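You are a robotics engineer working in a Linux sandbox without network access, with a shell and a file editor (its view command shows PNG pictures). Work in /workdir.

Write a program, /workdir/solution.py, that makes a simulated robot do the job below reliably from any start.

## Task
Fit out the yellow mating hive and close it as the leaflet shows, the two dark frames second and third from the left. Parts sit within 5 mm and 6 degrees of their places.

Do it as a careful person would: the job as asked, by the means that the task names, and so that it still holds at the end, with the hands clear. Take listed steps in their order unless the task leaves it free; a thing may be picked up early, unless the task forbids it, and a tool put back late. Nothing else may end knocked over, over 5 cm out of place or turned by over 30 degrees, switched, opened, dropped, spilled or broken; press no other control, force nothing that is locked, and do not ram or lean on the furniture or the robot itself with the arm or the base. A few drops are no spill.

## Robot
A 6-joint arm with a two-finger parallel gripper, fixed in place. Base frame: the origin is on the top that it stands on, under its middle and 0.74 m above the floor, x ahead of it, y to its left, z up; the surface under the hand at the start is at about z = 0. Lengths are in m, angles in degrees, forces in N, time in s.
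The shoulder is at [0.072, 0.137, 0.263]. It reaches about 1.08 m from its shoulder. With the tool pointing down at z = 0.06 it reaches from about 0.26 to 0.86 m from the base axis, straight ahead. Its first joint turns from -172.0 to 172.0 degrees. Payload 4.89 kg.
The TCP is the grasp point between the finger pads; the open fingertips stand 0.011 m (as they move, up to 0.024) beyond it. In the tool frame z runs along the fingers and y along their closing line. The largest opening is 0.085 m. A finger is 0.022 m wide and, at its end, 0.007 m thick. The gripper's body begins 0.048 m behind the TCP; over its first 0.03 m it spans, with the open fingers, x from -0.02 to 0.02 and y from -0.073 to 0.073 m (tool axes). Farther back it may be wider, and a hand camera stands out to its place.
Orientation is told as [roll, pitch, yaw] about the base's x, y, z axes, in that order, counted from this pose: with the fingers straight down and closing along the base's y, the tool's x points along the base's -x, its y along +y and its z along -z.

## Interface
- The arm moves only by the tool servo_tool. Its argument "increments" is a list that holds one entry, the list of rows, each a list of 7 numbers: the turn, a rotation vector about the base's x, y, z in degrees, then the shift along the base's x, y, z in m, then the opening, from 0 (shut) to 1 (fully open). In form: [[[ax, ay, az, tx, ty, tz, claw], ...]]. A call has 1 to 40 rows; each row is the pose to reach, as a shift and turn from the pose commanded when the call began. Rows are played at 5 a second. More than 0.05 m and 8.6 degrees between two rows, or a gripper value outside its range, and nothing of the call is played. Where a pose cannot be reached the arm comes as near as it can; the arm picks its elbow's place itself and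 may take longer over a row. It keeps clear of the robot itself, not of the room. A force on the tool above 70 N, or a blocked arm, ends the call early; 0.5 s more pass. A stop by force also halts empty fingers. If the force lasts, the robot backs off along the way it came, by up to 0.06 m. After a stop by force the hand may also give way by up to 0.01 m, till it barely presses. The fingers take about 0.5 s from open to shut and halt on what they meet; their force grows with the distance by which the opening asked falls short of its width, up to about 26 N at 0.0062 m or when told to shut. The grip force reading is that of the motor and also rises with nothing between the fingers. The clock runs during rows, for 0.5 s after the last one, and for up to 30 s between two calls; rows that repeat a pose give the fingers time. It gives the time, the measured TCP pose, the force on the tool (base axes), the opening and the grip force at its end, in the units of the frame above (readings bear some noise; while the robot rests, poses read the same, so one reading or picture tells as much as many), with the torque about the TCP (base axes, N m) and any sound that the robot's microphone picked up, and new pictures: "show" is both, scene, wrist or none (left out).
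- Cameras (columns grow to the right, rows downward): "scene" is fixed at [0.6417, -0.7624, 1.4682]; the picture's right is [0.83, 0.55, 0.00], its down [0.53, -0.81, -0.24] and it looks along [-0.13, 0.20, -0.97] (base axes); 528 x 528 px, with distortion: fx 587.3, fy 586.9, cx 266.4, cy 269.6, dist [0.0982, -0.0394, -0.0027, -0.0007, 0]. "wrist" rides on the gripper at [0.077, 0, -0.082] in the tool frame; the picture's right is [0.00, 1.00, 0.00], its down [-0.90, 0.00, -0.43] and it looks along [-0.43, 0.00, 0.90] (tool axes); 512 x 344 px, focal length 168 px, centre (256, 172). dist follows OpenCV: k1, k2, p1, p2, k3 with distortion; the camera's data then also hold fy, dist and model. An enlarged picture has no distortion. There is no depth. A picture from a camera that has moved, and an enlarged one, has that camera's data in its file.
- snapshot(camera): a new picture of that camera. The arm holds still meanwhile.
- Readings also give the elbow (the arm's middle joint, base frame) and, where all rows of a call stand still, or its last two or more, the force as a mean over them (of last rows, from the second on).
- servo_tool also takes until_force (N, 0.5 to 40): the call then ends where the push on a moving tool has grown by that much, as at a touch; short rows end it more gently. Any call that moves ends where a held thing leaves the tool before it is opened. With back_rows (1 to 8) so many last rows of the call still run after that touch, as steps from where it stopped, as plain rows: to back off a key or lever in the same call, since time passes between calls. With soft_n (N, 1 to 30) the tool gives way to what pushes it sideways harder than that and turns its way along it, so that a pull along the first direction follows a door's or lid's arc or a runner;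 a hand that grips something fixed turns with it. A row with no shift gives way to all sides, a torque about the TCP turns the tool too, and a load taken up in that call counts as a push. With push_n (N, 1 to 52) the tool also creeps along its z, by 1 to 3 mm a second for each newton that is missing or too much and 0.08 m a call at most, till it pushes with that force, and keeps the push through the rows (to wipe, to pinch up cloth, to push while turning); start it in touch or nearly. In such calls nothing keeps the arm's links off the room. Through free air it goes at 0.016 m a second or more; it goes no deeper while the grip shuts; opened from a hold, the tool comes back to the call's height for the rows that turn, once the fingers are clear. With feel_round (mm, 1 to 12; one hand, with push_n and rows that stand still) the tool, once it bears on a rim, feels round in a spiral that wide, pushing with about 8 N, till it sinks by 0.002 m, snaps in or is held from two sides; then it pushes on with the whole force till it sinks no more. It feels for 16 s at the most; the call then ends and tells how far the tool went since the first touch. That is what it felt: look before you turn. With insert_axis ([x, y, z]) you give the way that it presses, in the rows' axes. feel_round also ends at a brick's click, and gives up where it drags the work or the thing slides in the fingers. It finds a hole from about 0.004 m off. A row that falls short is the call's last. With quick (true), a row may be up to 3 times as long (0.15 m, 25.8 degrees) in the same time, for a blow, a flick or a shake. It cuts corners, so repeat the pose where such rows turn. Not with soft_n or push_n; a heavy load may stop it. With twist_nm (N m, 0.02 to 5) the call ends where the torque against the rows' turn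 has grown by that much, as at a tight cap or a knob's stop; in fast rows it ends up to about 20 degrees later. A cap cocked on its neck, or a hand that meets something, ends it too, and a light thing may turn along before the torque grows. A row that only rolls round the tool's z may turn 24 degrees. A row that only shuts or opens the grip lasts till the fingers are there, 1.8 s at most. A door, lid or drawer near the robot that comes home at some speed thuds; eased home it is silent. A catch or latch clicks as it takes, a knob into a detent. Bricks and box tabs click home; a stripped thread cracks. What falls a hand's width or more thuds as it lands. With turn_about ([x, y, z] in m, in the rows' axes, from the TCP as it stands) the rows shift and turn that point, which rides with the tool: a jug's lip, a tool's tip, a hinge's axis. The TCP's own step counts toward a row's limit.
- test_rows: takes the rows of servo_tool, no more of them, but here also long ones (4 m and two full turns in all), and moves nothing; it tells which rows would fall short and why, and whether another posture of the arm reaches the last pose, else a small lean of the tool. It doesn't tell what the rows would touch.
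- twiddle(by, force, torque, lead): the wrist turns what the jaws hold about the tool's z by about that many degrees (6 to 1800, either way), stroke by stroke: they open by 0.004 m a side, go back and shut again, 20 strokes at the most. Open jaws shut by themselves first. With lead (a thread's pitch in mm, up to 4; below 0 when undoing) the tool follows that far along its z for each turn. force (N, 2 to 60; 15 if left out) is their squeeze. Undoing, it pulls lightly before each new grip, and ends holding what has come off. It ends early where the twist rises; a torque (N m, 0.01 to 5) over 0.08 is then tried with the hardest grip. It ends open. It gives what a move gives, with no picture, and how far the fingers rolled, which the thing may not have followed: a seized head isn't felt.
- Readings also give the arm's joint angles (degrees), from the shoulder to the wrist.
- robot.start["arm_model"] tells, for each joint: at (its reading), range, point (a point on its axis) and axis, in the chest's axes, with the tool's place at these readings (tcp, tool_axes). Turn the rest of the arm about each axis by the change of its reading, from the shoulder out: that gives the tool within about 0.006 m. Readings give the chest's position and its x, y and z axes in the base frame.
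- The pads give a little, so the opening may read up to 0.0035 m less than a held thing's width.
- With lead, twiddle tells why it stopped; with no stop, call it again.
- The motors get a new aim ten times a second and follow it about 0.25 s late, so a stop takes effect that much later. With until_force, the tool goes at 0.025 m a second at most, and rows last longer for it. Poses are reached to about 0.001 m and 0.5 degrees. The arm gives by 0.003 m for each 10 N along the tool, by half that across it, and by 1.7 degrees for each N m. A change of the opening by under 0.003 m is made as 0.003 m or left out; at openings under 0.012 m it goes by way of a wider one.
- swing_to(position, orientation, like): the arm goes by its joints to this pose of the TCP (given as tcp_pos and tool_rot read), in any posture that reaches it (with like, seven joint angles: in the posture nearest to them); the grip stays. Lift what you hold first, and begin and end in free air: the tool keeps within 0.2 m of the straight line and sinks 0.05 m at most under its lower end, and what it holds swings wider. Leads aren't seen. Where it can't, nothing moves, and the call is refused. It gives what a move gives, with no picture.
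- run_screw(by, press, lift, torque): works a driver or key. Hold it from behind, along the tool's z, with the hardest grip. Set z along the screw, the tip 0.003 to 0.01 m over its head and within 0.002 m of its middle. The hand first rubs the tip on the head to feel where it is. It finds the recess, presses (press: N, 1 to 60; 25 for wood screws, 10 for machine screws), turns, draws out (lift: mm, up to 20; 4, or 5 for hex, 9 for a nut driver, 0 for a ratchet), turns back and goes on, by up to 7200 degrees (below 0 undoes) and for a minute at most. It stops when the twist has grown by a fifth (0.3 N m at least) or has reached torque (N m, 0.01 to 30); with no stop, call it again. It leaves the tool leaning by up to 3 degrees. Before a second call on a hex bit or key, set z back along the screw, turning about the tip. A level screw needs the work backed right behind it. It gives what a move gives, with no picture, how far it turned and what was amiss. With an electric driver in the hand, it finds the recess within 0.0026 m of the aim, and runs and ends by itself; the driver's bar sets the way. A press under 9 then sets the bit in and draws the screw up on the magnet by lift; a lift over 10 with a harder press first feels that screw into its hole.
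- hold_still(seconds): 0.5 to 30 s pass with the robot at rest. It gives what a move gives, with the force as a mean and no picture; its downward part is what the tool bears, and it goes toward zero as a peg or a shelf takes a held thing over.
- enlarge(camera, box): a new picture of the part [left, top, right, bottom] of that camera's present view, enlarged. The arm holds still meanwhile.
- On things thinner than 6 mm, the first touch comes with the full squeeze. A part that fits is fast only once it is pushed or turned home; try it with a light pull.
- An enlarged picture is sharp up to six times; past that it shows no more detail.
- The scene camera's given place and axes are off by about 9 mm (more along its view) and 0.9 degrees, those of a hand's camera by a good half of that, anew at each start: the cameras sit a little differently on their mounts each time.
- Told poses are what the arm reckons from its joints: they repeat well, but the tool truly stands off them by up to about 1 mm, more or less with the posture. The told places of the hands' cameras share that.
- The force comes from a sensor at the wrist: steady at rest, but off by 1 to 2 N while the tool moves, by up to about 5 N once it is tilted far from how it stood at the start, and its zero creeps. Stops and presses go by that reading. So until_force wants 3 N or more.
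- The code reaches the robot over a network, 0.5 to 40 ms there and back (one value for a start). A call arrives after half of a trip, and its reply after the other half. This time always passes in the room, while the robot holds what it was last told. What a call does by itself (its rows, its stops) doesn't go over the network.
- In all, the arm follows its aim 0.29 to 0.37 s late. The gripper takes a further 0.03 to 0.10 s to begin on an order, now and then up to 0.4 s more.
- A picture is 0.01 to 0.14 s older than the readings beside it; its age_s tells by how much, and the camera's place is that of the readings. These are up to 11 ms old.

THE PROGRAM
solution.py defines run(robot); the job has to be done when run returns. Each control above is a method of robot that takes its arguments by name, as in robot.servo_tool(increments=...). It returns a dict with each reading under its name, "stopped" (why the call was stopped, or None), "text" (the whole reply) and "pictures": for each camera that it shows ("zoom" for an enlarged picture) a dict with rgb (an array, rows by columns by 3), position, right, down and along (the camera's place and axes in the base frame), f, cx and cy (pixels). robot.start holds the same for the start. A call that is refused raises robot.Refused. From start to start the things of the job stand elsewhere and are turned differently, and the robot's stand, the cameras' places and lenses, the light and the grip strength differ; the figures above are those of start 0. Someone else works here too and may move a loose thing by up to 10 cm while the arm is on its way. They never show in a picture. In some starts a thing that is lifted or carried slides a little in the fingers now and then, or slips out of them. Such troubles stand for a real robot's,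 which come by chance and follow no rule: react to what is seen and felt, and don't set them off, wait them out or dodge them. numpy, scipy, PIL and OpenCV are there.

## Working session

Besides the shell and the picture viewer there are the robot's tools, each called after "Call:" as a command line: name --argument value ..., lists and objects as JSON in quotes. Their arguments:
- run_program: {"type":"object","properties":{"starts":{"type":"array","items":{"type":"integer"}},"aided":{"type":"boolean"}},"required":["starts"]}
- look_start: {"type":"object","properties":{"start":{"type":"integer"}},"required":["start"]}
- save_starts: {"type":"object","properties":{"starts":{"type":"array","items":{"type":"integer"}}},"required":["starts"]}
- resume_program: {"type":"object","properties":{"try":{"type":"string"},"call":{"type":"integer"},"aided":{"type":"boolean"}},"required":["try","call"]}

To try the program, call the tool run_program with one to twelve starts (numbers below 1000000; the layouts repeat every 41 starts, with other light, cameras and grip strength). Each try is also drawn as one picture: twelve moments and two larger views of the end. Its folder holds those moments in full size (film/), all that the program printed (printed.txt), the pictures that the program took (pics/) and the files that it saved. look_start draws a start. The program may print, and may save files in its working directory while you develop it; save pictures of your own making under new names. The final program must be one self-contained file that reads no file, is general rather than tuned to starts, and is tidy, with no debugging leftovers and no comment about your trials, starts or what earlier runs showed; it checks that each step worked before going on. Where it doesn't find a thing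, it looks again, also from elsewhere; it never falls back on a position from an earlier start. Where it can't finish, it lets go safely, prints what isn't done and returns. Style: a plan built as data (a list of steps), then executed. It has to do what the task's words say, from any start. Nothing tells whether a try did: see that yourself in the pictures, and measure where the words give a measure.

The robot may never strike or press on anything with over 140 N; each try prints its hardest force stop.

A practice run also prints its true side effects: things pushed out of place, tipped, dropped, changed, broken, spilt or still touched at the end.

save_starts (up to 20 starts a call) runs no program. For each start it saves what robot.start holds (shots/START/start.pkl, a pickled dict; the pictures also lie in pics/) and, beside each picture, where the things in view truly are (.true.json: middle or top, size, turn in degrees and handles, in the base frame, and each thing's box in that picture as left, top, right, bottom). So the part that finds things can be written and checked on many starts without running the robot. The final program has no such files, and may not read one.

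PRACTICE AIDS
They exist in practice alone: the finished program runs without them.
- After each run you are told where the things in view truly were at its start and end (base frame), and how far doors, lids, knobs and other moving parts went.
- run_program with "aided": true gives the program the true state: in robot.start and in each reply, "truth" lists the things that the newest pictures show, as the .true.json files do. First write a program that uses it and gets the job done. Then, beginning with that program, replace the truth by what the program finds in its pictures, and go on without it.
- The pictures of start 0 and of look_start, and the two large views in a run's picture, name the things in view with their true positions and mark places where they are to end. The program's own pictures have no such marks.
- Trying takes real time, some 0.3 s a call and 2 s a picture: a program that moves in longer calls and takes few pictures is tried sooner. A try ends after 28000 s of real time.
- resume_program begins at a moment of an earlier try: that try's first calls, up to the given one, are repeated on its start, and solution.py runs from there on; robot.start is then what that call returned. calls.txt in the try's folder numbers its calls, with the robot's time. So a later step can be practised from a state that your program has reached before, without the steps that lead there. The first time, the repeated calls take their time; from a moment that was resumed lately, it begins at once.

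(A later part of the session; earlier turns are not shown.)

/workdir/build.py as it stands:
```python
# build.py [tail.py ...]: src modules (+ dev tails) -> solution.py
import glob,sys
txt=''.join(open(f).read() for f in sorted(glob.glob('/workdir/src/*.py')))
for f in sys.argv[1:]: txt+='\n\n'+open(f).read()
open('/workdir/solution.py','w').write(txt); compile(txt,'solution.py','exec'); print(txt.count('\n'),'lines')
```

```bash
cd /workdir && awk '/STEP 17/,/STEP 18/' runs/068_start22/log.txt | cut -c1-190 | head -150
```

```text
 345   946  1342 STEP 17 hang the queen cage in the small hole
 345   946  1342  > locate queen cage
 346   948  1346    servo 8 [49 187 -35]  z 182.2 F [-1.9 -2.1 1.1] w 36.0 g 0 
 347   948  1346   pic 121 zoom 5.0 eye [719 51 287]
 348   952  1353    servo 15 [45 107 18]  z 200.4 F [-2.1 -1.7 0.1] w 36.0 g 0 
 349   952  1354   pic 122 zoom 4.1 eye [875 180 255]
 349   952  1354  recognise queen cage [121, 122] True q [0.99] [753 110 37] err[1.1 0.3 -0.1] dyaw 0.0 tilt 0.2/0.0 0s
 349   952  1357  transfer queen cage to crown board final cost 0.7 lean 0,0 width 22.0 open 46.0 rise 30 drop 0 grip [-0.0 0.0 71.5] 3s
 349   952  1357  > take queen cage
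 350   960  1368    servo 21 [-18 -15 -39]  z 161.1 F [-0.8 -0.7 1.4] w 46.0 g 0 
 351   963  1373    servo 12 [-19 -6 -17]  z 144.1 F [-0.9 -1.4 1.2] w 46.0 g 0 
 352   963  1374   pic 123 zoom 3.0 eye [748 33 225]
 352   963  1374  recognise queen cage [123] True q [1.10] [752 110 37] err[0.1 -0.2 -0.0] dyaw 0.0 tilt 0.2/0.0 0s
 353   967  1381    servo 17 [-1 -1 -65] {'until_force': 4.0} z 79.2 F [-0.3 -1.3 1.6] w 46.0 g 0 
 354   968  1388    servo 3 [0 0 0]  z 79.7 F [0.1 -0.8 1.6] w 22.0 g 40 
 355   971  1393    servo 8 [0 0 30] {'until_force': 12} z 109.8 F [-0.1 -1.1 -0.2] w 22.0 g 40 
 355   971  1393  > set_down 
 355   971  1393  > line_up 
 356   975  1403    servo 18 [-191 -208 92]  z 202.1 F [0.0 -0.2 0.9] w 22.0 g 40 
 357   975  1404   pic 124 zoom 4.2 eye [513 -157 284]
 358   975  1405   pic 125 zoom 1.3 eye [513 -157 284]
 358   975  1405  load queen cage [124, 125] q [0.68 0.66] moved [-0.7 -0.4 -0.2] [-0.1 -0.1 -0.0] err[-0.2 -0.2 0.8] dyaw 0.0 tilt 0.2/1.0
 358   975  1407  recognise hive [124, 125] True q [0.95] [607 -126 60] err[0.8 -0.4 1.2] dyaw 0.2 tilt 0.1/0.0 2s
 359   980  1419    servo 22 [-1 -2 -48] {'until_force': 4.0} z 181.4 F [-0.7 -1.3 1.3] w 22.0 g 40 STOP stopped in row 12: the force on the tool changed by as much as was asked; the command
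 360   982  1423    servo 5 [-0 0 21]  z 202.2 F [-0.6 -1.1 -0.1] w 22.0 g 40 
 360   982  1423  > line_up 
 361   983  1427    servo 4 [0 -0 -0]  z 202.2 F [-0.4 -1.3 -0.1] w 22.0 g 40 
 362   983  1427   pic 126 zoom 4.1 eye [512 -158 284]
 363   983  1428   pic 127 zoom 1.3 eye [512 -158 284]
 363   983  1428  load queen cage [126, 127] q [0.67 0.66] moved [-0.3 0.1 0.6] [-0.1 -0.1 -0.0] err[-0.0 -0.2 -0.6] dyaw 0.0 tilt 0.2/1.0
 363   983  1430  recognise hive [126, 127] True q [0.95] [607 -126 60] err[0.7 -0.2 1.1] dyaw 0.3 tilt 0.1/0.0 2s
 364   988  1440    servo 22 [-0 -0 -48] {'until_force': 4.0} z 189.4 F [-0.1 -1.1 0.4] w 22.0 g 40 STOP stopped in row 8: the force on the tool changed by as much as was asked; the commande
 365   989  1443    servo 4 [0 0 13]  z 202.8 F [-1.0 -1.0 0.0] w 22.0 g 40 
 365   989  1443  > line_up 
 366   991  1446    servo 4 [-0 1 -0]  z 202.9 F [-0.3 -1.1 -0.1] w 22.0 g 39 
 367   991  1447   pic 128 zoom 4.1 eye [511 -157 284]
 368   991  1448   pic 129 zoom 1.3 eye [511 -157 284]
 368   991  1448  load queen cage [128, 129] q [0.68 0.62] moved [-0.3 0.2 0.1] [-0.1 -0.1 -0.0] err[0.8 0.4 -0.0] dyaw 0.0 tilt 0.2/1.0
 368   991  1450  recognise hive [128, 129] True q [0.97] [607 -126 60] err[0.8 -0.0 1.1] dyaw 0.3 tilt 0.2/0.0 2s
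 369   995  1461    servo 22 [1 0 -48] {'until_force': 4.0} z 190.0 F [-0.9 -0.9 1.2] w 22.0 g 39 STOP stopped in row 8: the force on the tool changed by as much as was asked; the commanded 
 370   997  1465    servo 4 [0 0 13]  z 202.2 F [-0.6 -0.9 0.4] w 22.0 g 40 
 370   997  1465  > line_up 
 371   998  1468    servo 4 [-2 -2 0]  z 203.2 F [-0.7 -0.8 0.5] w 22.0 g 40 
 372   998  1469   pic 130 zoom 4.2 eye [511 -158 285]
 373   998  1469   pic 131 zoom 1.3 eye [511 -158 285]
 373   998  1470  load queen cage [130, 131] q [0.65 0.63] moved [-0.4 -0.1 -0.2] [-0.1 -0.1 0.0] err[1.0 0.4 -0.6] dyaw 0.0 tilt 0.3/1.0
 373   998  1472  recognise hive [130, 131] True q [0.95] [607 -126 60] err[1.0 -0.3 1.2] dyaw 0.3 tilt 0.2/0.0 2s
 374  1003  1481    servo 23 [-1 -1 -48] {'until_force': 4.0} z 191.1 F [-0.5 -1.0 0.3] w 22.0 g 40 STOP stopped in row 9: the force on the tool changed by as much as was asked; the commande
 375  1004  1484    servo 3 [-1 -1 12]  z 202.6 F [0.0 -0.5 0.2] w 22.0 g 40 
 375  1004  1484  > line_up 
 376  1006  1488    servo 4 [2 2 0]  z 202.7 F [0.1 -1.3 0.2] w 22.0 g 40 
 377  1006  1488   pic 132 zoom 4.1 eye [511 -159 284]
 378  1006  1489   pic 133 zoom 1.3 eye [511 -159 284]
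 378  1006  1489  load queen cage [132, 133] q [0.65 0.62] moved [0.0 0.1 0.7] [-0.1 -0.1 -0.0] err[0.5 0.3 -0.7] dyaw 0.0 tilt 0.3/1.0
 378  1006  1491  recognise hive [132, 133] True q [1.00] [607 -126 60] err[0.7 -0.4 1.1] dyaw 0.4 tilt 0.2/0.0 2s
 379  1011  1504    servo 30 [0 -0 -47] {'until_force': 4.0} z 192.1 F [-0.8 -0.6 1.2] w 22.0 g 40 STOP stopped in row 16: the force on the tool changed by as much as was asked; the commande
 380  1013  1508    servo 3 [-1 0 11]  z 203.4 F [-1.2 -0.8 0.1] w 22.0 g 40 
 380  1013  1508  > line_up 
 381  1014  1511    servo 4 [0 -1 -0]  z 203.0 F [-0.3 -0.8 0.5] w 22.0 g 40 
 382  1014  1512   pic 134 zoom 4.2 eye [511 -160 285]
 383  1014  1512   pic 135 zoom 1.3 eye [511 -160 285]
 383  1014  1513  load queen cage [134, 135] q [0.63 0.60] moved [-0.3 0.2 -0.3] [-0.1 -0.1 -0.0] err[0.7 1.0 -1.1] dyaw 0.0 tilt 0.3/0.0
 383  1014  1514  recognise hive [134, 135] True q [0.97] [607 -126 60] err[0.9 -0.2 1.1] dyaw 0.4 tilt 0.2/0.0 2s
 384  1020  1529    servo 30 [0 0 -48] {'until_force': 4.0} z 189.9 F [-1.0 -1.0 1.1] w 22.0 g 40 STOP stopped in row 17: the force on the tool changed by as much as was asked; the commanded
 385  1022  1533    servo 4 [1 0 13]  z 203.3 F [-0.6 -0.9 0.2] w 22.0 g 39 
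 385  1022  1533  > line_up 
 386  1023  1536    servo 4 [-1 -0 -0]  z 203.0 F [0.0 -0.7 0.4] w 22.0 g 40 
 387  1023  1537   pic 136 zoom 4.1 eye [511 -159 284]
 388  1023  1538   pic 137 zoom 1.3 eye [511 -159 284]
 388  1023  1538  load queen cage [136, 137] q [0.64 0.61] moved [0.1 -0.0 0.5] [-0.0 -0.0 -0.0] err[0.3 0.4 -0.6] dyaw 0.0 tilt 0.6/1.0
 388  1023  1540  recognise hive [136, 137] True q [0.95] [607 -126 60] err[0.8 -0.3 1.0] dyaw 0.4 tilt 0.3/0.0 2s
 389  1028  1551    servo 22 [-1 1 -48] {'until_force': 4.0} z 189.6 F [-0.8 -0.8 0.0] w 22.0 g 40 STOP stopped in row 9: the force on the tool changed by as much as was asked; the commanded
 390  1029  1555    servo 4 [-1 0 14]  z 203.5 F [-0.3 -1.1 0.3] w 22.0 g 39 
 390  1029  1555  > line_up 
 391  1031  1558    servo 4 [2 -1 -0]  z 203.3 F [-0.2 -0.7 0.3] w 22.0 g 40 
 392  1031  1558   pic 138 zoom 4.1 eye [510 -158 285]
 393  1031  1559   pic 139 zoom 1.3 eye [510 -158 285]
 393  1031  1559  load queen cage [138, 139] q [0.64 0.60] moved [-0.2 0.0 -0.1] [-0.0 -0.1 -0.0] err[1.0 0.7 -1.2] dyaw 0.0 tilt 0.2/0.0
 393  1031  1561  recognise hive [138, 139] True q [0.94] [606 -126 60] err[0.5 -0.1 0.9] dyaw 0.4 tilt 0.3/0.0 2s
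 394  1036  1572    servo 23 [1 -1 -48] {'until_force': 4.0} z 191.0 F [-0.2 -1.1 1.0] w 22.0 g 40 STOP stopped in row 9: the force on the tool changed by as much as was asked; the commanded
 395  1037  1576    servo 4 [-1 0 12]  z 203.4 F [-0.3 -0.6 0.5] w 22.0 g 40 
 395  1037  1576  TROUBLE the queen cage would not go into its place
 395  1037  1576  > recover 
 395  1037  1576  > set_down 
 395  1037  1576  > line_up 
 396  1042  1587    servo 17 [191 210 -23]  z 180.5 F [-0.2 -0.9 0.5] w 22.0 g 40 
 397  1042  1588   pic 140 zoom 3.7 eye [745 32 262]
 397  1042  1588  load queen cage [140] q [0.49 0.46] moved [0.3 -0.1 0.7] [0.0 -0.0 0.0] err[0.1 0.5 -1.8] dyaw 0.0 tilt 0.3/0.0
 398  1050  1607    servo 40 [-0 0 -91] {'until_force': 4.0} z 89.8 F [-0.1 -1.1 1.1] w 21.6 g 40 
 399  1051  1609    servo 2 [0 0 -2] {'until_force': 4.0} z 87.7 F [-0.2 -0.6 0.4] w 21.6 g 40 
 400  1054  1614    servo 9 [0 1 -9] {'until_force': 4.0} z 79.6 F [-1.3 -0.9 1.3] w 21.6 g 40 STOP stopped in row 9: the force on the tool changed by as much as was asked; the commanded pos
 400  1054  1614  > let_go 
 401  1055  1617    servo 3 [0 0 0]  z 79.6 F [-1.4 -0.8 1.2] w 26.4 g 0 
 402  1059  1622    servo 14 [-1 0 65] {'until_force': 8} z 144.7 F [-0.1 -1.6 0.1] w 26.4 g 0 
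 402  1059  1622  > look_hive_over 
 402  1059  1622  > locate hive
 403  1062  1627    servo 9 [-125 -130 147]  z 291.8 F [-0.2 -1.2 0.0] w 26.4 g 0 
 404  1062  1628   pic 141 zoom 1.8 eye [653 -48 397]
 405  1066  1633    servo 16 [-39 -215 -2]  z 290.0 F [-1.3 -0.8 1.4] w 26.4 g 0 
 406  1066  1633   pic 142 zoom 1.8 eye [512 -292 352]
 407  1069  1639    servo 15 [-89 131 -0]  z 289.5 F [1.7 -1.2 0.7] w 26.4 g 0 
 408  1069  1639   pic 143 zoom 2.0 eye [443 -31 352]
 408  1069  1642  recognise hive [141, 142, 143] True q [1.41] [607 -126 60] err[0.8 0.2 1.0] dyaw 0.3 tilt 0.2/0.0 3s
 408  1069  1642  recognise crown board [141, 142, 143] True q [1.07] [611 -109 123] err[0.6 -0.6 -0.5] dyaw 0.4 tilt 0.2/0.0 0s
 408  1069  1642  > locate queen cage
 409  1075  1651    servo 11 [225 155 -98]  z 191.8 F [-0.1 -1.0 1.0] w 26.4 g 0 
 410  1075  1652   pic 144 zoom 4.5 eye [631 40 255]
 411  1079  1658    servo 16 [79 130 -9]  z 182.9 F [-1.4 -1.3 0.6] w 26.4 g 0 
 412  1079  1659   pic 145 zoom 5.0 eye [811 142 288]
 412  1079  1659  recognise queen cage [144, 145] True q [1.10] [752 109 37] err[0.1 -0.8 0.4] dyaw 0.0 tilt 0.2/0.0 0s
 412  1079  1666  transfer queen cage to crown board final cost 1.7 lean 11,11 width 22.0 open 46.0 rise 30 drop 0 grip [3.1 -0.8 73.1] 7s
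 412  1079  1666  > take queen cage
 413  1090  1681    servo 17 [-63 -64 -38]  z 144.8 F [0.5 -0.4 0.1] w 46.4 g 0 
 414  1090  1681   pic 146 zoom 2.6 eye [654 153 209]
 414  1090  1681  recognise queen cage [146] True q [0.90] [752 110 37] err[0.1 -0.2 0.3] dyaw 0.0 tilt 0.2/0.0 0s
 415  1095  1687    servo 17 [12 -5 -63] {'until_force': 4.0} z 81.2 F [0.9 -0.4 1.2] w 46.4 g 0 
 416  1096  1691    servo 3 [0 0 0]  z 81.6 F [0.9 -0.6 0.5] w 21.6 g 40 
 417  1098  1696    servo 8 [0 0 30] {'until_force': 12} z 111.3 F [1.2 -0.7 0.2] w 21.6 g 40 
 417  1098  1696  > set_down 
 417  1098  1696  > line_up 
 418  1103  1706    servo 18 [-190 -208 92]  z 204.0 F [0.3 -0.9 0.3] w 21.6 g 40 
 419  1103  1706   pic 147 zoom 3.6 eye [509 -21 268]
 420  1103  1707   pic 148 zoom 1.4 eye [509 -21 268]
 420  1103  1707  load queen cage [147, 148] q [0.70 0.70] moved [-0.2 1.2 0.4] [-0.0 -0.1 -0.0] err[1.3 0.1 -0.5] dyaw 0.0 tilt 0.2/1.0
 420  1103  1709  recognise hive [147, 148] True q [1.01] [607 -125 60] err[1.1 0.9 0.9] dyaw 0.1 tilt 0.2/0.0 2s
 421  1110  1720    servo 22 [-1 1 -48] {'until_force': 4.0} z 156.1 F [0.6 -0.9 0.7] w 21.6 g 40 
 422  1113  1724    servo 9 [0 -0 -9] {'until_force': 4.0} z 150.1 F [0.5 -0.5 0.8] w 21.6 g 39 STOP stopped in row 9: the force on the tool changed by as much as was asked; the commanded po
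 422  1113  1724  > let_go 
 423  1114  1725    servo 3 [0 0 0]  z 150.1 F [0.3 -0.7 0.2] w 26.4 g 0 
 424  1118  1728    servo 15 [-8 11 64] {'until_force': 8} z 213.3 F [-0.3 -0.6 0.1] w 26.4 g 0 
 425  1118  1729   pic 149 zoom 2.6 eye [500 -10 277]
 425  1118  1729  sits_well queen cage True q [1.21] off [0.5] 0.0 err[0.9 1.1 -0.4] dyaw 0.0 tilt 0.2/0.0
 425  1118  1729 STEP 18 put the roof on
```

```bash
cd /workdir && cp solution.py tmp/solution_069.py && rm -rf tmp/src_069 && cp -r src tmp/src_069 && wc -l solution.py && python build.py && cmp solution.py tmp/solution_069.py && echo same; ls runs | tail -20; cat inner.py
```

```text
2075 solution.py
2075 lines
same
056_start4113
056_start5203
056_start6317
056_start7429
056_start8537
056_start9641
057_start9641
058_start9641
059_start9641
060_start9641
061_start9641
062_start9641
063_start9641
064_start9641
065_start9641
066_start9641
067_start94
068_start0
068_start22
068_start6
# inner.py RUN... : the hive's inside before the crown board, and the crown board before the roof
import sys,glob,os,cv2,numpy as np
rows=[]
for r in sys.argv[1:]:
    P=sorted((int(os.path.basename(f).split('_')[0]),f) for f in glob.glob(f'runs/{r}/pics/*.png') if 'scene' not in f)
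    pairs=[i+1 for i in range(len(P)-1) if P[i+1][0]==P[i][0]+1]
    def pale(i):
        h=cv2.cvtColor(cv2.imread(P[i][1]),cv2.COLOR_BGR2HSV)[10:160,200:312]
        return ((h[...,0]>13)&(h[...,0]<26)&(h[...,1]>55)&(h[...,1]<160)&(h[...,2]>120)).mean()
    k=next((n for n,i in enumerate(pairs) if n>=10 and pale(i-1)>0.75),None) or next(n for n,i in enumerate(pairs) if n>=10 and pale(i-1)>0.55)
    ims=[]
    for i in (pairs[k-1],pairs[k-1]+1,pairs[k],pairs[-1]):
        im=cv2.resize(cv2.imread(P[i][1]),(448,301),interpolation=cv2.INTER_AREA); cv2.putText(im,f'{r[4:]} #{P[i][0]}',(4,16),0,0.55,(255,0,255),2); ims.append(im)
    rows.append(np.hstack(ims))
cv2.imwrite('tmp/a.png',np.vstack(rows))
```

Call:
run_program --starts '[10753,11867,12979,14083,15199,16301]' --aided false

```text
start 10753: the program ran to its end; ended at 1014 s after 405 calls; force stops 0; side effects: none; picture: runs/069_start10753/film.png
truly, at the start (base frame, m): mating hive body middle [0.584, 0.065, 0.059], turned -42.0 degrees; pale wax frame middle [0.261, -0.296, 0.06], turned 49.0 degrees; dark comb frame middle [0.379, -0.16, 0.06], turned 49.0 degrees; dark comb frame middle [0.291, -0.262, 0.06], turned 49.0 degrees; pale wax frame middle [0.35, -0.194, 0.06], turned 49.0 degrees; pale wax frame middle [0.409, -0.126, 0.06], turned 49.0 degrees; bee candy block middle [0.811, 0.149, 0.053], turned -56.0 degrees; bee candy block middle [0.8, 0.238, 0.053], turned -22.0 degrees; entrance slide middle [0.88, 0.258, 0.018], turned -110.0 degrees; hive feeder middle [0.728, 0.127, 0.056], turned 65.0 degrees; queen excluder middle [0.32, -0.228, 0.057], turned 49.0 degrees; crown board middle [0.914, 0.111, 0.019], turned 45.0 degrees; queen cage middle [0.801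, 0.34, 0.037], turned 133.0 degrees; feed hole cork middle [0.754, 0.412, 0.011], turned -92.0 degrees; hive roof middle [0.467, -0.326, 0.039], turned 49.0 degrees; mating hive leaflet middle [0.306, 0.291, 0.133], turned 44.0 degrees
truly, at the end (base frame, m): mating hive body middle [0.585, 0.063, 0.059], turned -42.0 degrees; entrance slide middle [0.52, 0.043, 0.038], turned -42.0 degrees; hive roof middle [0.596, 0.077, 0.131], turned 138.0 degrees
Trying again: the entrance slide slipped out.
Trying again: the arm was stopped on its way (stopped in row 5: the held thing left the tool; the commanded pose is now the measured one).
The hive is fitted out and closed.

start 11867: the program ran to its end; ended at 944 s after 370 calls; force stops 0; side effects: none; picture: runs/069_start11867/film.png
truly, at the start (base frame, m): mating hive body middle [0.605, -0.1, 0.059], turned -85.0 degrees; pale wax frame middle [0.206, -0.329, 0.06], turned 44.0 degrees; dark comb frame middle [0.336, -0.204, 0.06], turned 44.0 degrees; dark comb frame middle [0.239, -0.298, 0.06], turned 44.0 degrees; pale wax frame middle [0.304, -0.235, 0.06], turned 44.0 degrees; pale wax frame middle [0.369, -0.173, 0.06], turned 44.0 degrees; bee candy block middle [0.771, 0.107, 0.053], turned -135.0 degrees; bee candy block middle [0.735, 0.192, 0.053], turned 94.0 degrees; entrance slide middle [0.786, 0.294, 0.014], turned 57.0 degrees; hive feeder middle [0.696, 0.093, 0.056], turned -119.0 degrees; queen excluder middle [0.271, -0.267, 0.057], turned 44.0 degrees; crown board middle [0.879, 0.076, 0.019], turned 45.0 degrees; queen cage middle [0.813, 0.231, 0.037], turned 160.0 degrees; feed hole cork middle [0.603, 0.249, 0.011], turned -3.0 degrees; hive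 roof middle [0.382, -0.403, 0.039], turned 53.0 degrees; blue t-shirt middle [0.553, 0.587, 0.037], its own corners (two of the hem, then the upper outer ends) [[0.595, 0.607, 0.005], [0.559, 0.565, 0.005], [0.496, 0.504, 0.005], [0.548, 0.656, 0.005]], the middle of its top edge [0.53, 0.567, 0.061], 19% lying open
truly, at the end (base frame, m): mating hive body middle [0.605, -0.098, 0.059], turned -86.0 degrees; entrance slide middle [0.543, -0.068, 0.038], turned -86.0 degrees; hive roof middle [0.623, -0.097, 0.131], turned 95.0 degrees
The hive is fitted out and closed.

start 12979: the program ran to its end; ended at 863 s after 335 calls; force stops 0; side effects: none; picture: runs/069_start12979/film.png
truly, at the start (base frame, m): mating hive body middle [0.637, -0.046, 0.059], turned -49.0 degrees; pale wax frame middle [0.254, -0.28, 0.06], turned 44.0 degrees; dark comb frame middle [0.382, -0.153, 0.06], turned 44.0 degrees; dark comb frame middle [0.286, -0.248, 0.06], turned 44.0 degrees; pale wax frame middle [0.35, -0.185, 0.06], turned 44.0 degrees; pale wax frame middle [0.414, -0.122, 0.06], turned 44.0 degrees; bee candy block middle [0.68, 0.198, 0.053], turned 14.0 degrees; bee candy block middle [0.85, 0.266, 0.053], turned 56.0 degrees; entrance slide middle [0.886, 0.221, 0.025], turned -54.0 degrees; hive feeder middle [0.742, 0.117, 0.056], turned -133.0 degrees; queen excluder middle [0.318, -0.216, 0.057], turned 44.0 degrees; crown board middle [0.913, 0.102, 0.019], turned 44.0 degrees; queen cage middle [0.844, 0.158, 0.037], turned 55.0 degrees; feed hole cork middle [0.906, 0.391, 0.011], turned 66.0 degrees; hive roof middle [0.391, -0.389, 0.039], turned -122.0 degrees; mating hive leaflet middle [0.318, 0.297, 0.133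], turned 39.0 degrees
truly, at the end (base frame, m): mating hive body middle [0.636, -0.045, 0.059], turned -50.0 degrees; entrance slide middle [0.569, -0.058, 0.038], turned -50.0 degrees; hive roof middle [0.649, -0.035, 0.131], turned -50.0 degrees
The hive is fitted out and closed.

start 14083: the program ran to its end; ended at 859 s after 345 calls; force stops 0; side effects: none; picture: runs/069_start14083/film.png
truly, at the start (base frame, m): mating hive body middle [0.597, 0.027, 0.059], turned 135.0 degrees; pale wax frame middle [0.249, -0.292, 0.06], turned 44.0 degrees; dark comb frame middle [0.379, -0.167, 0.06], turned 44.0 degrees; dark comb frame middle [0.281, -0.26, 0.06], turned 44.0 degrees; pale wax frame middle [0.346, -0.198, 0.06], turned 44.0 degrees; pale wax frame middle [0.411, -0.136, 0.06], turned 44.0 degrees; bee candy block middle [0.768, 0.285, 0.053], turned 167.0 degrees; bee candy block middle [0.773, 0.093, 0.053], turned -48.0 degrees; entrance slide middle [0.879, 0.212, 0.032], turned 43.0 degrees; hive feeder middle [0.716, 0.159, 0.056], turned 43.0 degrees; queen excluder middle [0.314, -0.229, 0.057], turned 44.0 degrees; crown board middle [0.921, 0.101, 0.019], turned 43.0 degrees; queen cage middle [0.832, 0.143, 0.037], turned -163.0 degrees; feed hole cork middle [0.677, 0.356, 0.011], turned 68.0 degrees; hive roof middle [0.4, -0.391, 0.039], turned -129.0 degrees; mating hive leaflet middle [0.287, 0.249, 0.133], turned 52.0 degrees
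truly, at the end (base frame, m): mating hive body middle [0.595, 0.029, 0.059], turned 135.0 degrees; entrance slide middle [0.662, 0.046, 0.038], turned 135.0 degrees; hive roof middle [0.582, 0.015, 0.131], turned -45.0 degrees
The hive is fitted out and closed.

start 15199: the program ran to its end; ended at 960 s after 372 calls; force stops 0; side effects: none; picture: runs/069_start15199/film.png
truly, at the start (base frame, m): mating hive body middle [0.547, 0.012, 0.059], turned 50.0 degrees; pale wax frame middle [0.255, -0.302, 0.06], turned 48.0 degrees; dark comb frame middle [0.376, -0.168, 0.06], turned 48.0 degrees; dark comb frame middle [0.285, -0.268, 0.06], turned 48.0 degrees; pale wax frame middle [0.346, -0.202, 0.06], turned 48.0 degrees; pale wax frame middle [0.406, -0.135, 0.06], turned 48.0 degrees; bee candy block middle [0.781, 0.213, 0.053], turned 69.0 degrees; bee candy block middle [0.801, 0.15, 0.053], turned 125.0 degrees; entrance slide middle [0.876, 0.201, 0.025], turned -125.0 degrees; hive feeder middle [0.718, 0.14, 0.056], turned 45.0 degrees; queen excluder middle [0.315, -0.235, 0.057], turned 48.0 degrees; crown board middle [0.925, 0.089, 0.019], turned 45.0 degrees; queen cage middle [0.778, 0.061, 0.037], turned -22.0 degrees; feed hole cork middle [0.683, 0.349, 0.011], turned -93.0 degrees; hive roof middle [0.46, -0.337, 0.039], turned 48.0 degrees; feeder board middle [0.856, 0.158, 0.027], turned 45.0 degrees
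truly, at the end (base frame, m): mating hive body middle [0.551, 0.016, 0.059], turned 50.0 degrees; entrance slide middle [0.574, -0.049, 0.038], turned 50.0 degrees; hive roof middle [0.536, 0.029, 0.131], turned 50.0 degrees
The hive is fitted out and closed.

start 16301: the program ran to its end; ended at 817 s after 319 calls; force stops 0; side effects: none; picture: runs/069_start16301/film.png
truly, at the start (base frame, m): mating hive body middle [0.612, 0.039, 0.059], turned 145.0 degrees; pale wax frame middle [0.261, -0.217, 0.06], turned 47.0 degrees; dark comb frame middle [0.383, -0.085, 0.06], turned 47.0 degrees; dark comb frame middle [0.292, -0.184, 0.06], turned 47.0 degrees; pale wax frame middle [0.353, -0.118, 0.06], turned 47.0 degrees; pale wax frame middle [0.413, -0.052, 0.06], turned 47.0 degrees; bee candy block middle [0.829, 0.321, 0.053], turned -39.0 degrees; bee candy block middle [0.706, 0.313, 0.053], turned -159.0 degrees; entrance slide middle [0.855, 0.281, 0.032], turned 39.0 degrees; hive feeder middle [0.689, 0.24, 0.056], turned 39.0 degrees; queen excluder middle [0.322, -0.151, 0.057], turned 47.0 degrees; crown board middle [0.917, 0.184, 0.019], turned -156.0 degrees; queen cage middle [0.78, 0.399, 0.037], turned -156.0 degrees; feed hole cork middle [0.832, 0.404, 0.019], turned -47.0 degrees; hive roof middle [0.444, -0.266, 0.039], turned 46.0 degrees; frame board middle [0.403, -0.196, 0.049], turned 47.0 degrees
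truly, at the end (base frame, m): mating hive body middle [0.609, 0.041, 0.059], turned 145.0 degrees; entrance slide middle [0.672, 0.07, 0.038], turned 145.0 degrees; hive roof middle [0.597, 0.026, 0.131], turned 146.0 degrees
The hive is fitted out and closed.
```

```bash
cd /workdir && cmp solution.py tmp/solution_069.py && echo same; ls runs | tail -8; python inner.py 069_start10753 069_start11867 069_start12979 069_start14083 069_start15199 069_start16301; ls runs/069_start12979/pics | tail -20
```

```text
same
068_start22
068_start6
069_start10753
069_start11867
069_start12979
069_start14083
069_start15199
069_start16301
354_zoom.json
354_zoom.png
356_zoom.json
356_zoom.png
358_zoom.json
358_zoom.png
361_wrist.json
361_wrist.png
366_wrist.json
366_wrist.png
367_zoom.json
367_zoom.png
373_wrist.json
373_wrist.png
375_zoom.json
375_zoom.png
378_zoom.json
378_zoom.png
380_zoom.json
380_zoom.png
```

View /workdir/tmp/a.png

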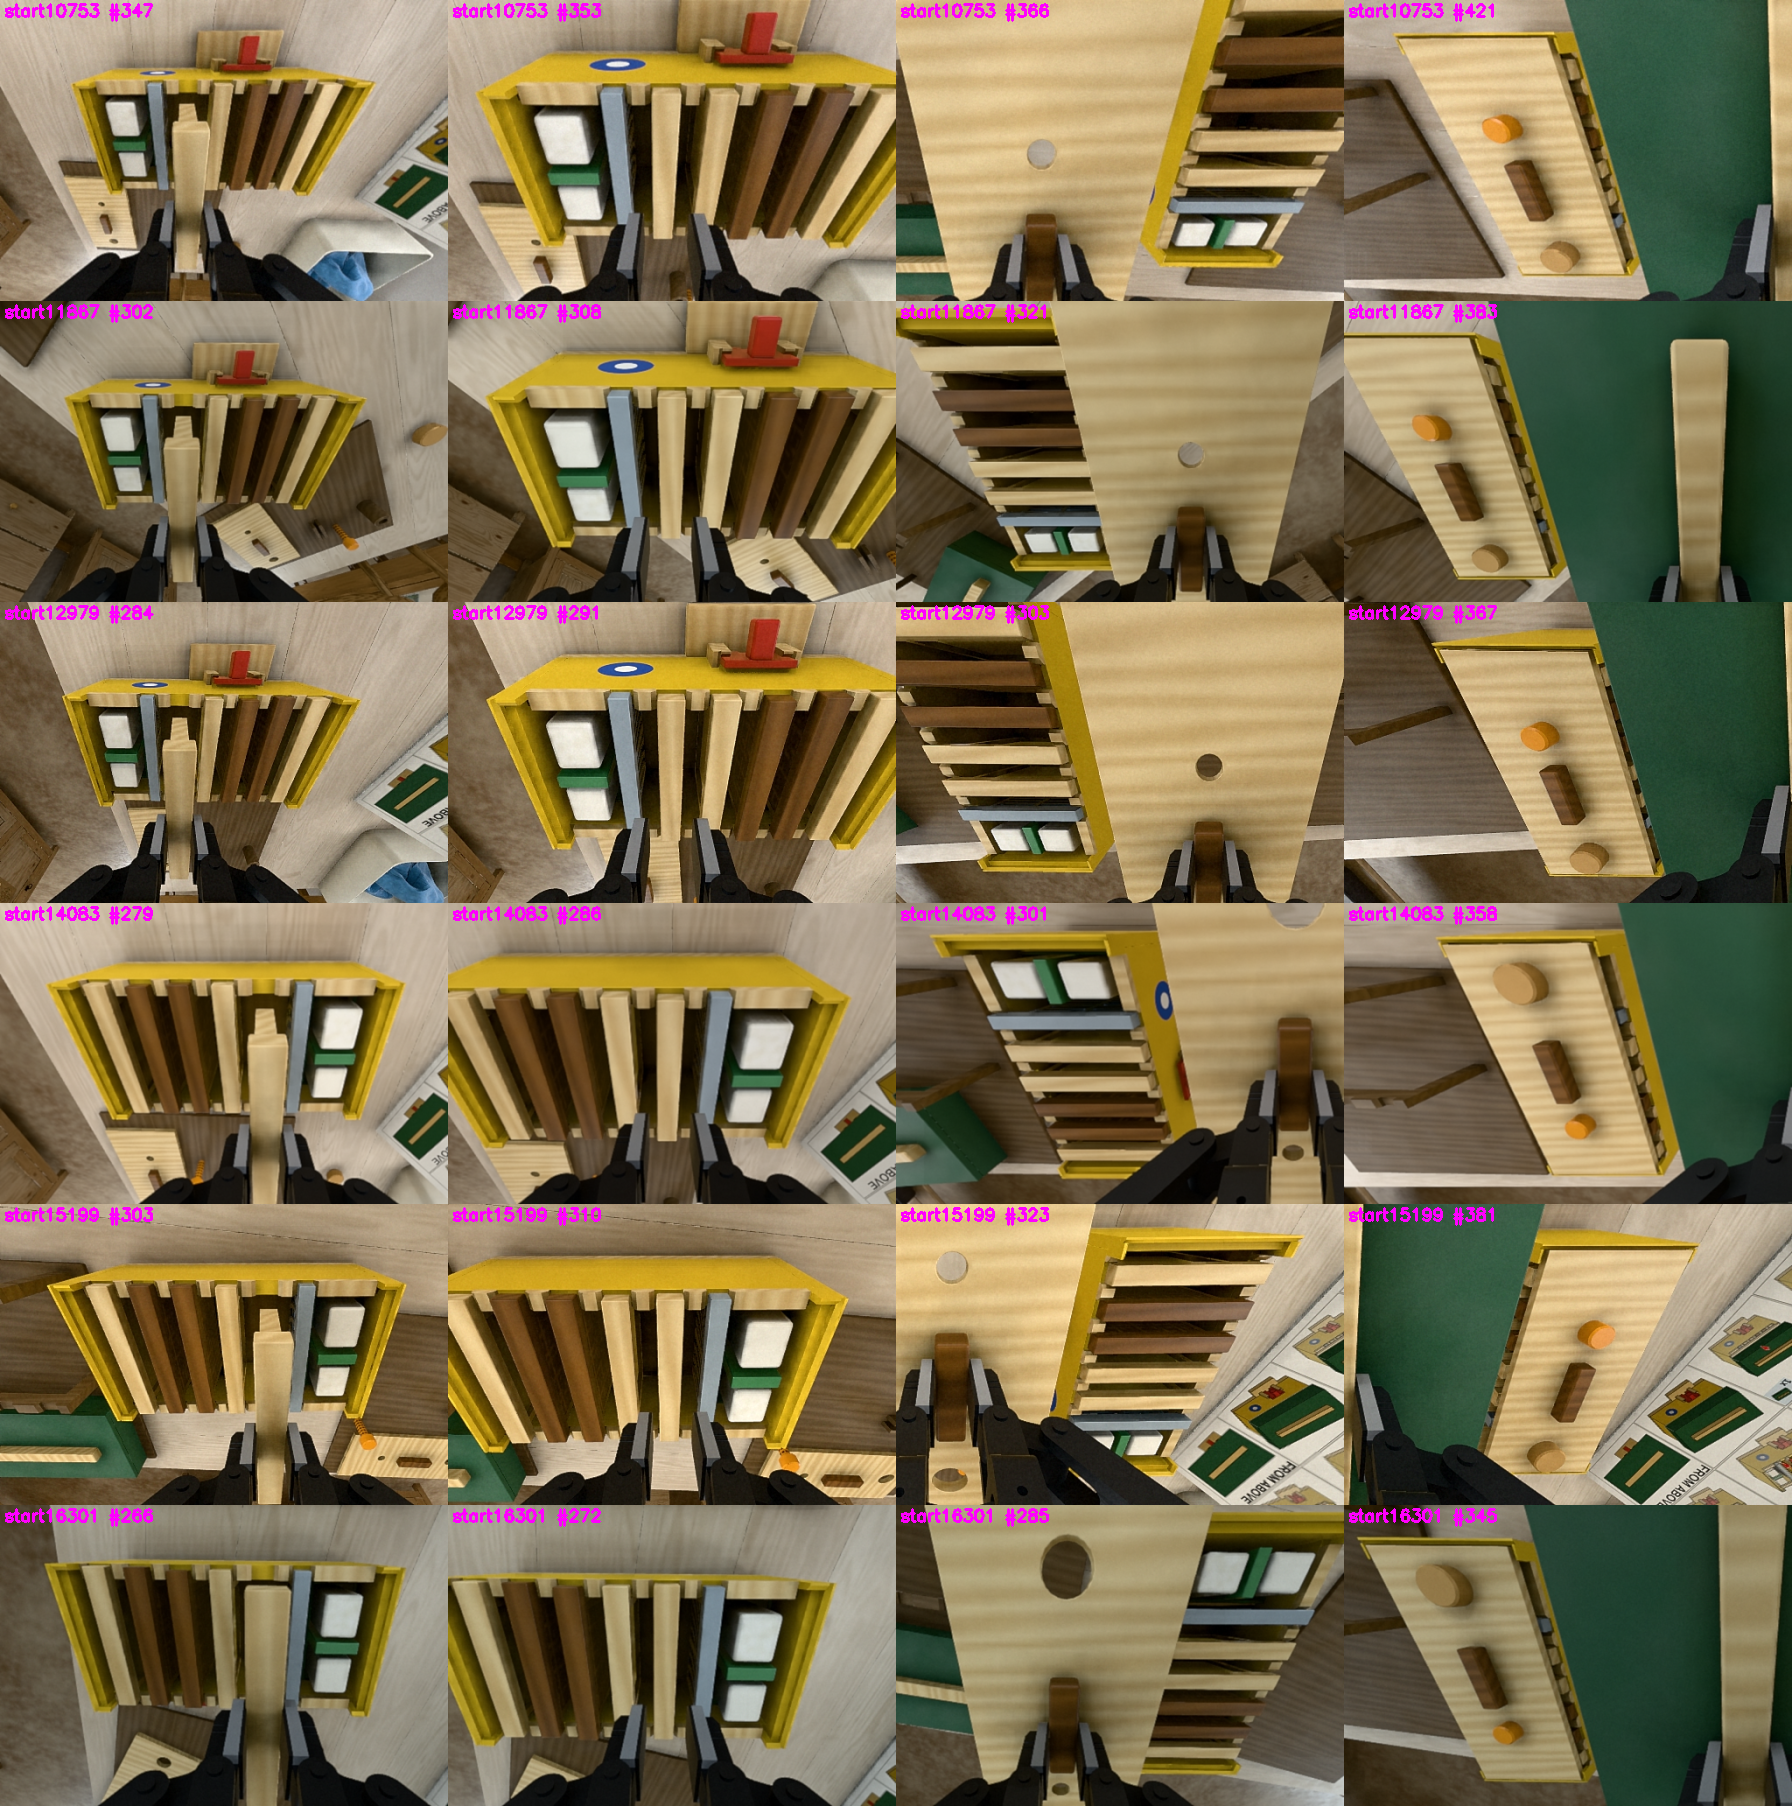

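Call:
run_program --starts '[17417,18523,19637,20749,21851,22963]' --aided false

```text
start 17417: the program ran to its end; ended at 915 s after 363 calls; force stops 0; side effects: none; picture: runs/070_start17417/film.png
truly, at the start (base frame, m): mating hive body middle [0.584, -0.017, 0.059], turned -19.0 degrees; pale wax frame middle [0.251, -0.288, 0.06], turned 47.0 degrees; dark comb frame middle [0.374, -0.156, 0.06], turned 47.0 degrees; dark comb frame middle [0.282, -0.255, 0.06], turned 47.0 degrees; pale wax frame middle [0.343, -0.189, 0.06], turned 47.0 degrees; pale wax frame middle [0.405, -0.124, 0.06], turned 47.0 degrees; bee candy block middle [0.812, 0.23, 0.053], turned -152.0 degrees; bee candy block middle [0.812, 0.147, 0.053], turned 21.0 degrees; entrance slide middle [0.79, 0.336, 0.009], turned -116.0 degrees; hive feeder middle [0.705, 0.155, 0.056], turned 45.0 degrees; queen excluder middle [0.313, -0.222, 0.057], turned 47.0 degrees; crown board middle [0.913, 0.104, 0.019], turned 45.0 degrees; queen cage middle [0.724, 0.207, 0.037], turned -85.0 degrees; feed hole cork middle [0.684, 0.322, 0.011], turned -144.0 degrees; hive roof middle [0.456, -0.326, 0.039], turned 47.0 degrees; mating hive leaflet middle [0.292, 0.252, 0.133], turned 50.0 degrees
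truly, at the end (base frame, m): mating hive body middle [0.585, -0.017, 0.059], turned -19.0 degrees; entrance slide middle [0.533, -0.062, 0.038], turned -19.0 degrees; hive roof middle [0.589, 0.002, 0.131], turned 161.0 degrees
The hive is fitted out and closed.

start 18523: the program ran to its end; ended at 889 s after 344 calls; force stops 0; side effects: none; picture: runs/070_start18523/film.png
truly, at the start (base frame, m): mating hive body middle [0.569, -0.003, 0.059], turned 148.0 degrees; pale wax frame middle [0.25, -0.282, 0.06], turned 39.0 degrees; dark comb frame middle [0.39, -0.169, 0.06], turned 39.0 degrees; dark comb frame middle [0.285, -0.254, 0.06], turned 39.0 degrees; pale wax frame middle [0.355, -0.197, 0.06], turned 39.0 degrees; pale wax frame middle [0.425, -0.141, 0.06], turned 39.0 degrees; bee candy block middle [0.77, 0.081, 0.053], turned 161.0 degrees; bee candy block middle [0.836, 0.039, 0.053], turned 71.0 degrees; entrance slide middle [0.83, 0.221, 0.025], turned 142.0 degrees; hive feeder middle [0.722, 0.157, 0.056], turned 133.0 degrees; queen excluder middle [0.32, -0.225, 0.057], turned 39.0 degrees; crown board middle [0.978, 0.158, 0.019], turned 54.0 degrees; queen cage middle [0.789, 0.339, 0.037], turned 63.0 degrees; feed hole cork middle [0.867, 0.427, 0.011], turned 162.0 degrees; hive roof middle [0.447, -0.348, 0.039], turned 39.0 degrees; blue t-shirt middle [0.588, 0.622, 0.037], its own corners (two of the hem, then the upper outer ends) [[0.63, 0.643, 0.005], [0.595, 0.601, 0.005], [0.532, 0.539, 0.005], [0.584, 0.691, 0.005]], the middle of its top edge [0.566, 0.602, 0.061], 19% lying open
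truly, at the end (base frame, m): mating hive body middle [0.567, -0.001, 0.059], turned 148.0 degrees; hive roof middle [0.557, -0.02, 0.131], turned 148.0 degrees
The hive is fitted out and closed.

start 19637: the program ran to its end; ended at 913 s after 361 calls; force stops 0; side effects: none; picture: runs/070_start19637/film.png
truly, at the start (base frame, m): mating hive body middle [0.558, 0.092, 0.059], turned 45.0 degrees; pale wax frame middle [0.271, -0.214, 0.06], turned 47.0 degrees; dark comb frame middle [0.393, -0.082, 0.06], turned 47.0 degrees; dark comb frame middle [0.301, -0.181, 0.06], turned 47.0 degrees; pale wax frame middle [0.362, -0.115, 0.06], turned 47.0 degrees; pale wax frame middle [0.423, -0.049, 0.06], turned 47.0 degrees; bee candy block middle [0.757, 0.38, 0.053], turned -9.0 degrees; bee candy block middle [0.844, 0.37, 0.053], turned -143.0 degrees; entrance slide middle [0.799, 0.229, 0.014], turned -21.0 degrees; hive feeder middle [0.707, 0.233, 0.056], turned 45.0 degrees; queen excluder middle [0.332, -0.148, 0.057], turned 47.0 degrees; crown board middle [0.835, 0.087, 0.019], turned 35.0 degrees; queen cage middle [0.897, 0.25, 0.037], turned -85.0 degrees; feed hole cork middle [0.787, 0.454, 0.011], turned -114.0 degrees; hive roof middle [0.476, -0.25, 0.039], turned 47.0 degrees; feeder board middle [0.845, 0.251, 0.027], turned 45.0 degrees
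truly, at the end (base frame, m): mating hive body middle [0.56, 0.094, 0.059], turned 45.0 degrees; entrance slide middle [0.578, 0.027, 0.038], turned 45.0 degrees; hive roof middle [0.547, 0.107, 0.131], turned 45.0 degrees
The hive is fitted out and closed.

start 20749: the program ran to its end; ended at 1027 s after 370 calls; force stops 0; side effects: bee basin was pushed out of place; picture: runs/070_start20749/film.png
truly, at the start (base frame, m): mating hive body middle [0.514, -0.021, 0.059], turned 48.0 degrees; pale wax frame middle [0.227, -0.328, 0.06], turned 45.0 degrees; dark comb frame middle [0.353, -0.199, 0.06], turned 45.0 degrees; dark comb frame middle [0.259, -0.296, 0.06], turned 45.0 degrees; pale wax frame middle [0.322, -0.231, 0.06], turned 45.0 degrees; pale wax frame middle [0.385, -0.167, 0.06], turned 45.0 degrees; bee candy block middle [0.665, 0.219, 0.053], turned -159.0 degrees; bee candy block middle [0.791, 0.132, 0.053], turned -122.0 degrees; entrance slide middle [0.714, 0.275, 0.013], turned 87.0 degrees; hive feeder middle [0.712, 0.077, 0.056], turned 155.0 degrees; queen excluder middle [0.29, -0.263, 0.057], turned 45.0 degrees; crown board middle [0.879, 0.076, 0.019], turned 45.0 degrees; queen cage middle [0.799, 0.233, 0.037], turned -180.0 degrees; feed hole cork middle [0.747, 0.396, 0.011], turned 171.0 degrees; hive roof middle [0.425, -0.388, 0.039], turned -144.0 degrees; blue t-shirt middle [0.553, 0.587, 0.037], its own corners (two of the hem, then the upper outer ends) [[0.595, 0.607, 0.005], [0.559, 0.565, 0.005], [0.496, 0.504, 0.005], [0.548, 0.656, 0.005]], the middle of its top edge [0.53, 0.567, 0.061], 19% lying open
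truly, at the end (base frame, m): mating hive body middle [0.515, -0.019, 0.059], turned 48.0 degrees; pale wax frame middle [0.227, -0.327, 0.06], turned 45.0 degrees; dark comb frame middle [0.456, -0.056, 0.068], turned 48.0 degrees; dark comb frame middle [0.477, -0.033, 0.068], turned 48.0 degrees; pale wax frame middle [0.519, -0.164, 0.015], turned 119.0 degrees; pale wax frame middle [0.435, -0.078, 0.068], turned 48.0 degrees; bee candy block middle [0.541, 0.077, 0.063], turned -132.0 degrees; bee candy block middle [0.58, 0.042, 0.063], turned -132.0 degrees; entrance slide middle [0.536, -0.085, 0.038], turned 48.0 degrees; hive feeder middle [0.561, 0.059, 0.062], turned -132.0 degrees; queen excluder middle [0.539, 0.034, 0.065], turned 48.0 degrees; crown board middle [0.879, 0.076, 0.019], turned 45.0 degrees; queen cage middle [0.799, 0.233, 0.037], turned -180.0 degrees; feed hole cork middle [0.747, 0.396, 0.011], turned 171.0 degrees; hive roof middle [0.426, -0.388, 0.039], turned -144.0 degrees; mating hive leaflet middle [0.356, 0.354, 0.133], turned 42.0 degrees
Trying again: the pale frame did not come up.
Trying again: the arm was stopped on its way (stopped in row 8: the held thing left the tool; the commanded pose is now the measured one).
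Trying again: the arm was stopped on its way (stopped in row 5: the held thing left the tool; the commanded pose is now the measured one).
Trying again: no way was found to take the pale frame.
Trying again: no way was found to take the pale frame.
Trying again: no way was found to take the pale frame.
Stopped: no way was found to take the pale frame. Not done: hang a pale frame fourth from the left; hang a pale frame fifth from the left; lay the crown board on, its big hole over the feeder; put the cork in the big hole; hang the queen cage in the small hole; put the roof on; see that the roof lies flat.

start 21851: the program ran to its end; ended at 955 s after 373 calls; force stops 0; side effects: none; picture: runs/070_start21851/film.png
truly, at the start (base frame, m): mating hive body middle [0.558, 0.092, 0.059], turned 45.0 degrees; pale wax frame middle [0.271, -0.214, 0.06], turned 47.0 degrees; dark comb frame middle [0.393, -0.082, 0.06], turned 47.0 degrees; dark comb frame middle [0.301, -0.181, 0.06], turned 47.0 degrees; pale wax frame middle [0.362, -0.115, 0.06], turned 47.0 degrees; pale wax frame middle [0.423, -0.049, 0.06], turned 47.0 degrees; bee candy block middle [0.757, 0.38, 0.053], turned -9.0 degrees; bee candy block middle [0.844, 0.37, 0.053], turned -143.0 degrees; entrance slide middle [0.799, 0.229, 0.014], turned -21.0 degrees; hive feeder middle [0.707, 0.233, 0.056], turned 45.0 degrees; queen excluder middle [0.332, -0.148, 0.057], turned 47.0 degrees; crown board middle [0.835, 0.087, 0.019], turned 35.0 degrees; queen cage middle [0.897, 0.25, 0.037], turned -85.0 degrees; feed hole cork middle [0.787, 0.454, 0.011], turned -114.0 degrees; hive roof middle [0.476, -0.25, 0.039], turned 47.0 degrees; feeder board middle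 [0.845, 0.251, 0.027], turned 45.0 degrees
truly, at the end (base frame, m): mating hive body middle [0.561, 0.095, 0.059], turned 45.0 degrees; entrance slide middle [0.579, 0.028, 0.038], turned 45.0 degrees; hive roof middle [0.547, 0.11, 0.131], turned 45.0 degrees
Trying again: the fingers missed the cork.
The hive is fitted out and closed.

start 22963: the program ran to its end; ended at 998 s after 386 calls; force stops 0; side effects: none; picture: runs/070_start22963/film.png
truly, at the start (base frame, m): mating hive body middle [0.514, -0.021, 0.059], turned 48.0 degrees; pale wax frame middle [0.227, -0.328, 0.06], turned 45.0 degrees; dark comb frame middle [0.353, -0.199, 0.06], turned 45.0 degrees; dark comb frame middle [0.259, -0.296, 0.06], turned 45.0 degrees; pale wax frame middle [0.322, -0.231, 0.06], turned 45.0 degrees; pale wax frame middle [0.385, -0.167, 0.06], turned 45.0 degrees; bee candy block middle [0.665, 0.219, 0.053], turned -159.0 degrees; bee candy block middle [0.791, 0.132, 0.053], turned -122.0 degrees; entrance slide middle [0.714, 0.275, 0.013], turned 87.0 degrees; hive feeder middle [0.712, 0.077, 0.056], turned 155.0 degrees; queen excluder middle [0.29, -0.263, 0.057], turned 45.0 degrees; crown board middle [0.879, 0.076, 0.019], turned 45.0 degrees; queen cage middle [0.799, 0.233, 0.037], turned -180.0 degrees; feed hole cork middle [0.747, 0.396, 0.011], turned 171.0 degrees; hive roof middle [0.425, -0.388, 0.039], turned -144.0 degrees; blue t-shirt middle [0.553, 0.587, 0.037], its own corners (two of the hem, then the upper outer ends) [[0.595, 0.607, 0.005], [0.559, 0.565, 0.005], [0.496, 0.504, 0.005], [0.548, 0.656, 0.005]], the middle of its top edge [0.53, 0.567, 0.061], 19% lying open
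truly, at the end (base frame, m): mating hive body middle [0.514, -0.021, 0.059], turned 48.0 degrees; entrance slide middle [0.534, -0.087, 0.038], turned 48.0 degrees; hive roof middle [0.499, -0.007, 0.131], turned -132.0 degrees
The hive is fitted out and closed.
```

```bash
cd /workdir && python inner.py 070_start17417 070_start18523 070_start19637 070_start21851 070_start22963; cat runs/070_start20749/printed.txt; wc -l runs/070_start20749/calls.txt; ls runs/070_start20749 runs/070_start20749/film
```

```text
Trying again: the pale frame did not come up.
Trying again: the arm was stopped on its way (stopped in row 8: the held thing left the tool; the commanded pose is now the measured one).
Trying again: the arm was stopped on its way (stopped in row 5: the held thing left the tool; the commanded pose is now the measured one).
Trying again: no way was found to take the pale frame.
Trying again: no way was found to take the pale frame.
Trying again: no way was found to take the pale frame.
Stopped: no way was found to take the pale frame. Not done: hang a pale frame fourth from the left; hang a pale frame fifth from the left; lay the crown board on, its big hole over the feeder; put the cork in the big hole; hang the queen cage in the small hole; put the roof on; see that the roof lies flat.
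370 runs/070_start20749/calls.txt
runs/070_start20749:
calls.txt
film
film.png
pics
printed.txt
solution.py

runs/070_start20749/film:
00_0s.png
01_27s.png
02_96s.png
03_126s.png
04_171s.png
05_237s.png
06_334s.png
07_420s.png
08_519s.png
09_652s.png
10_918s.png
11_1027s.png
```

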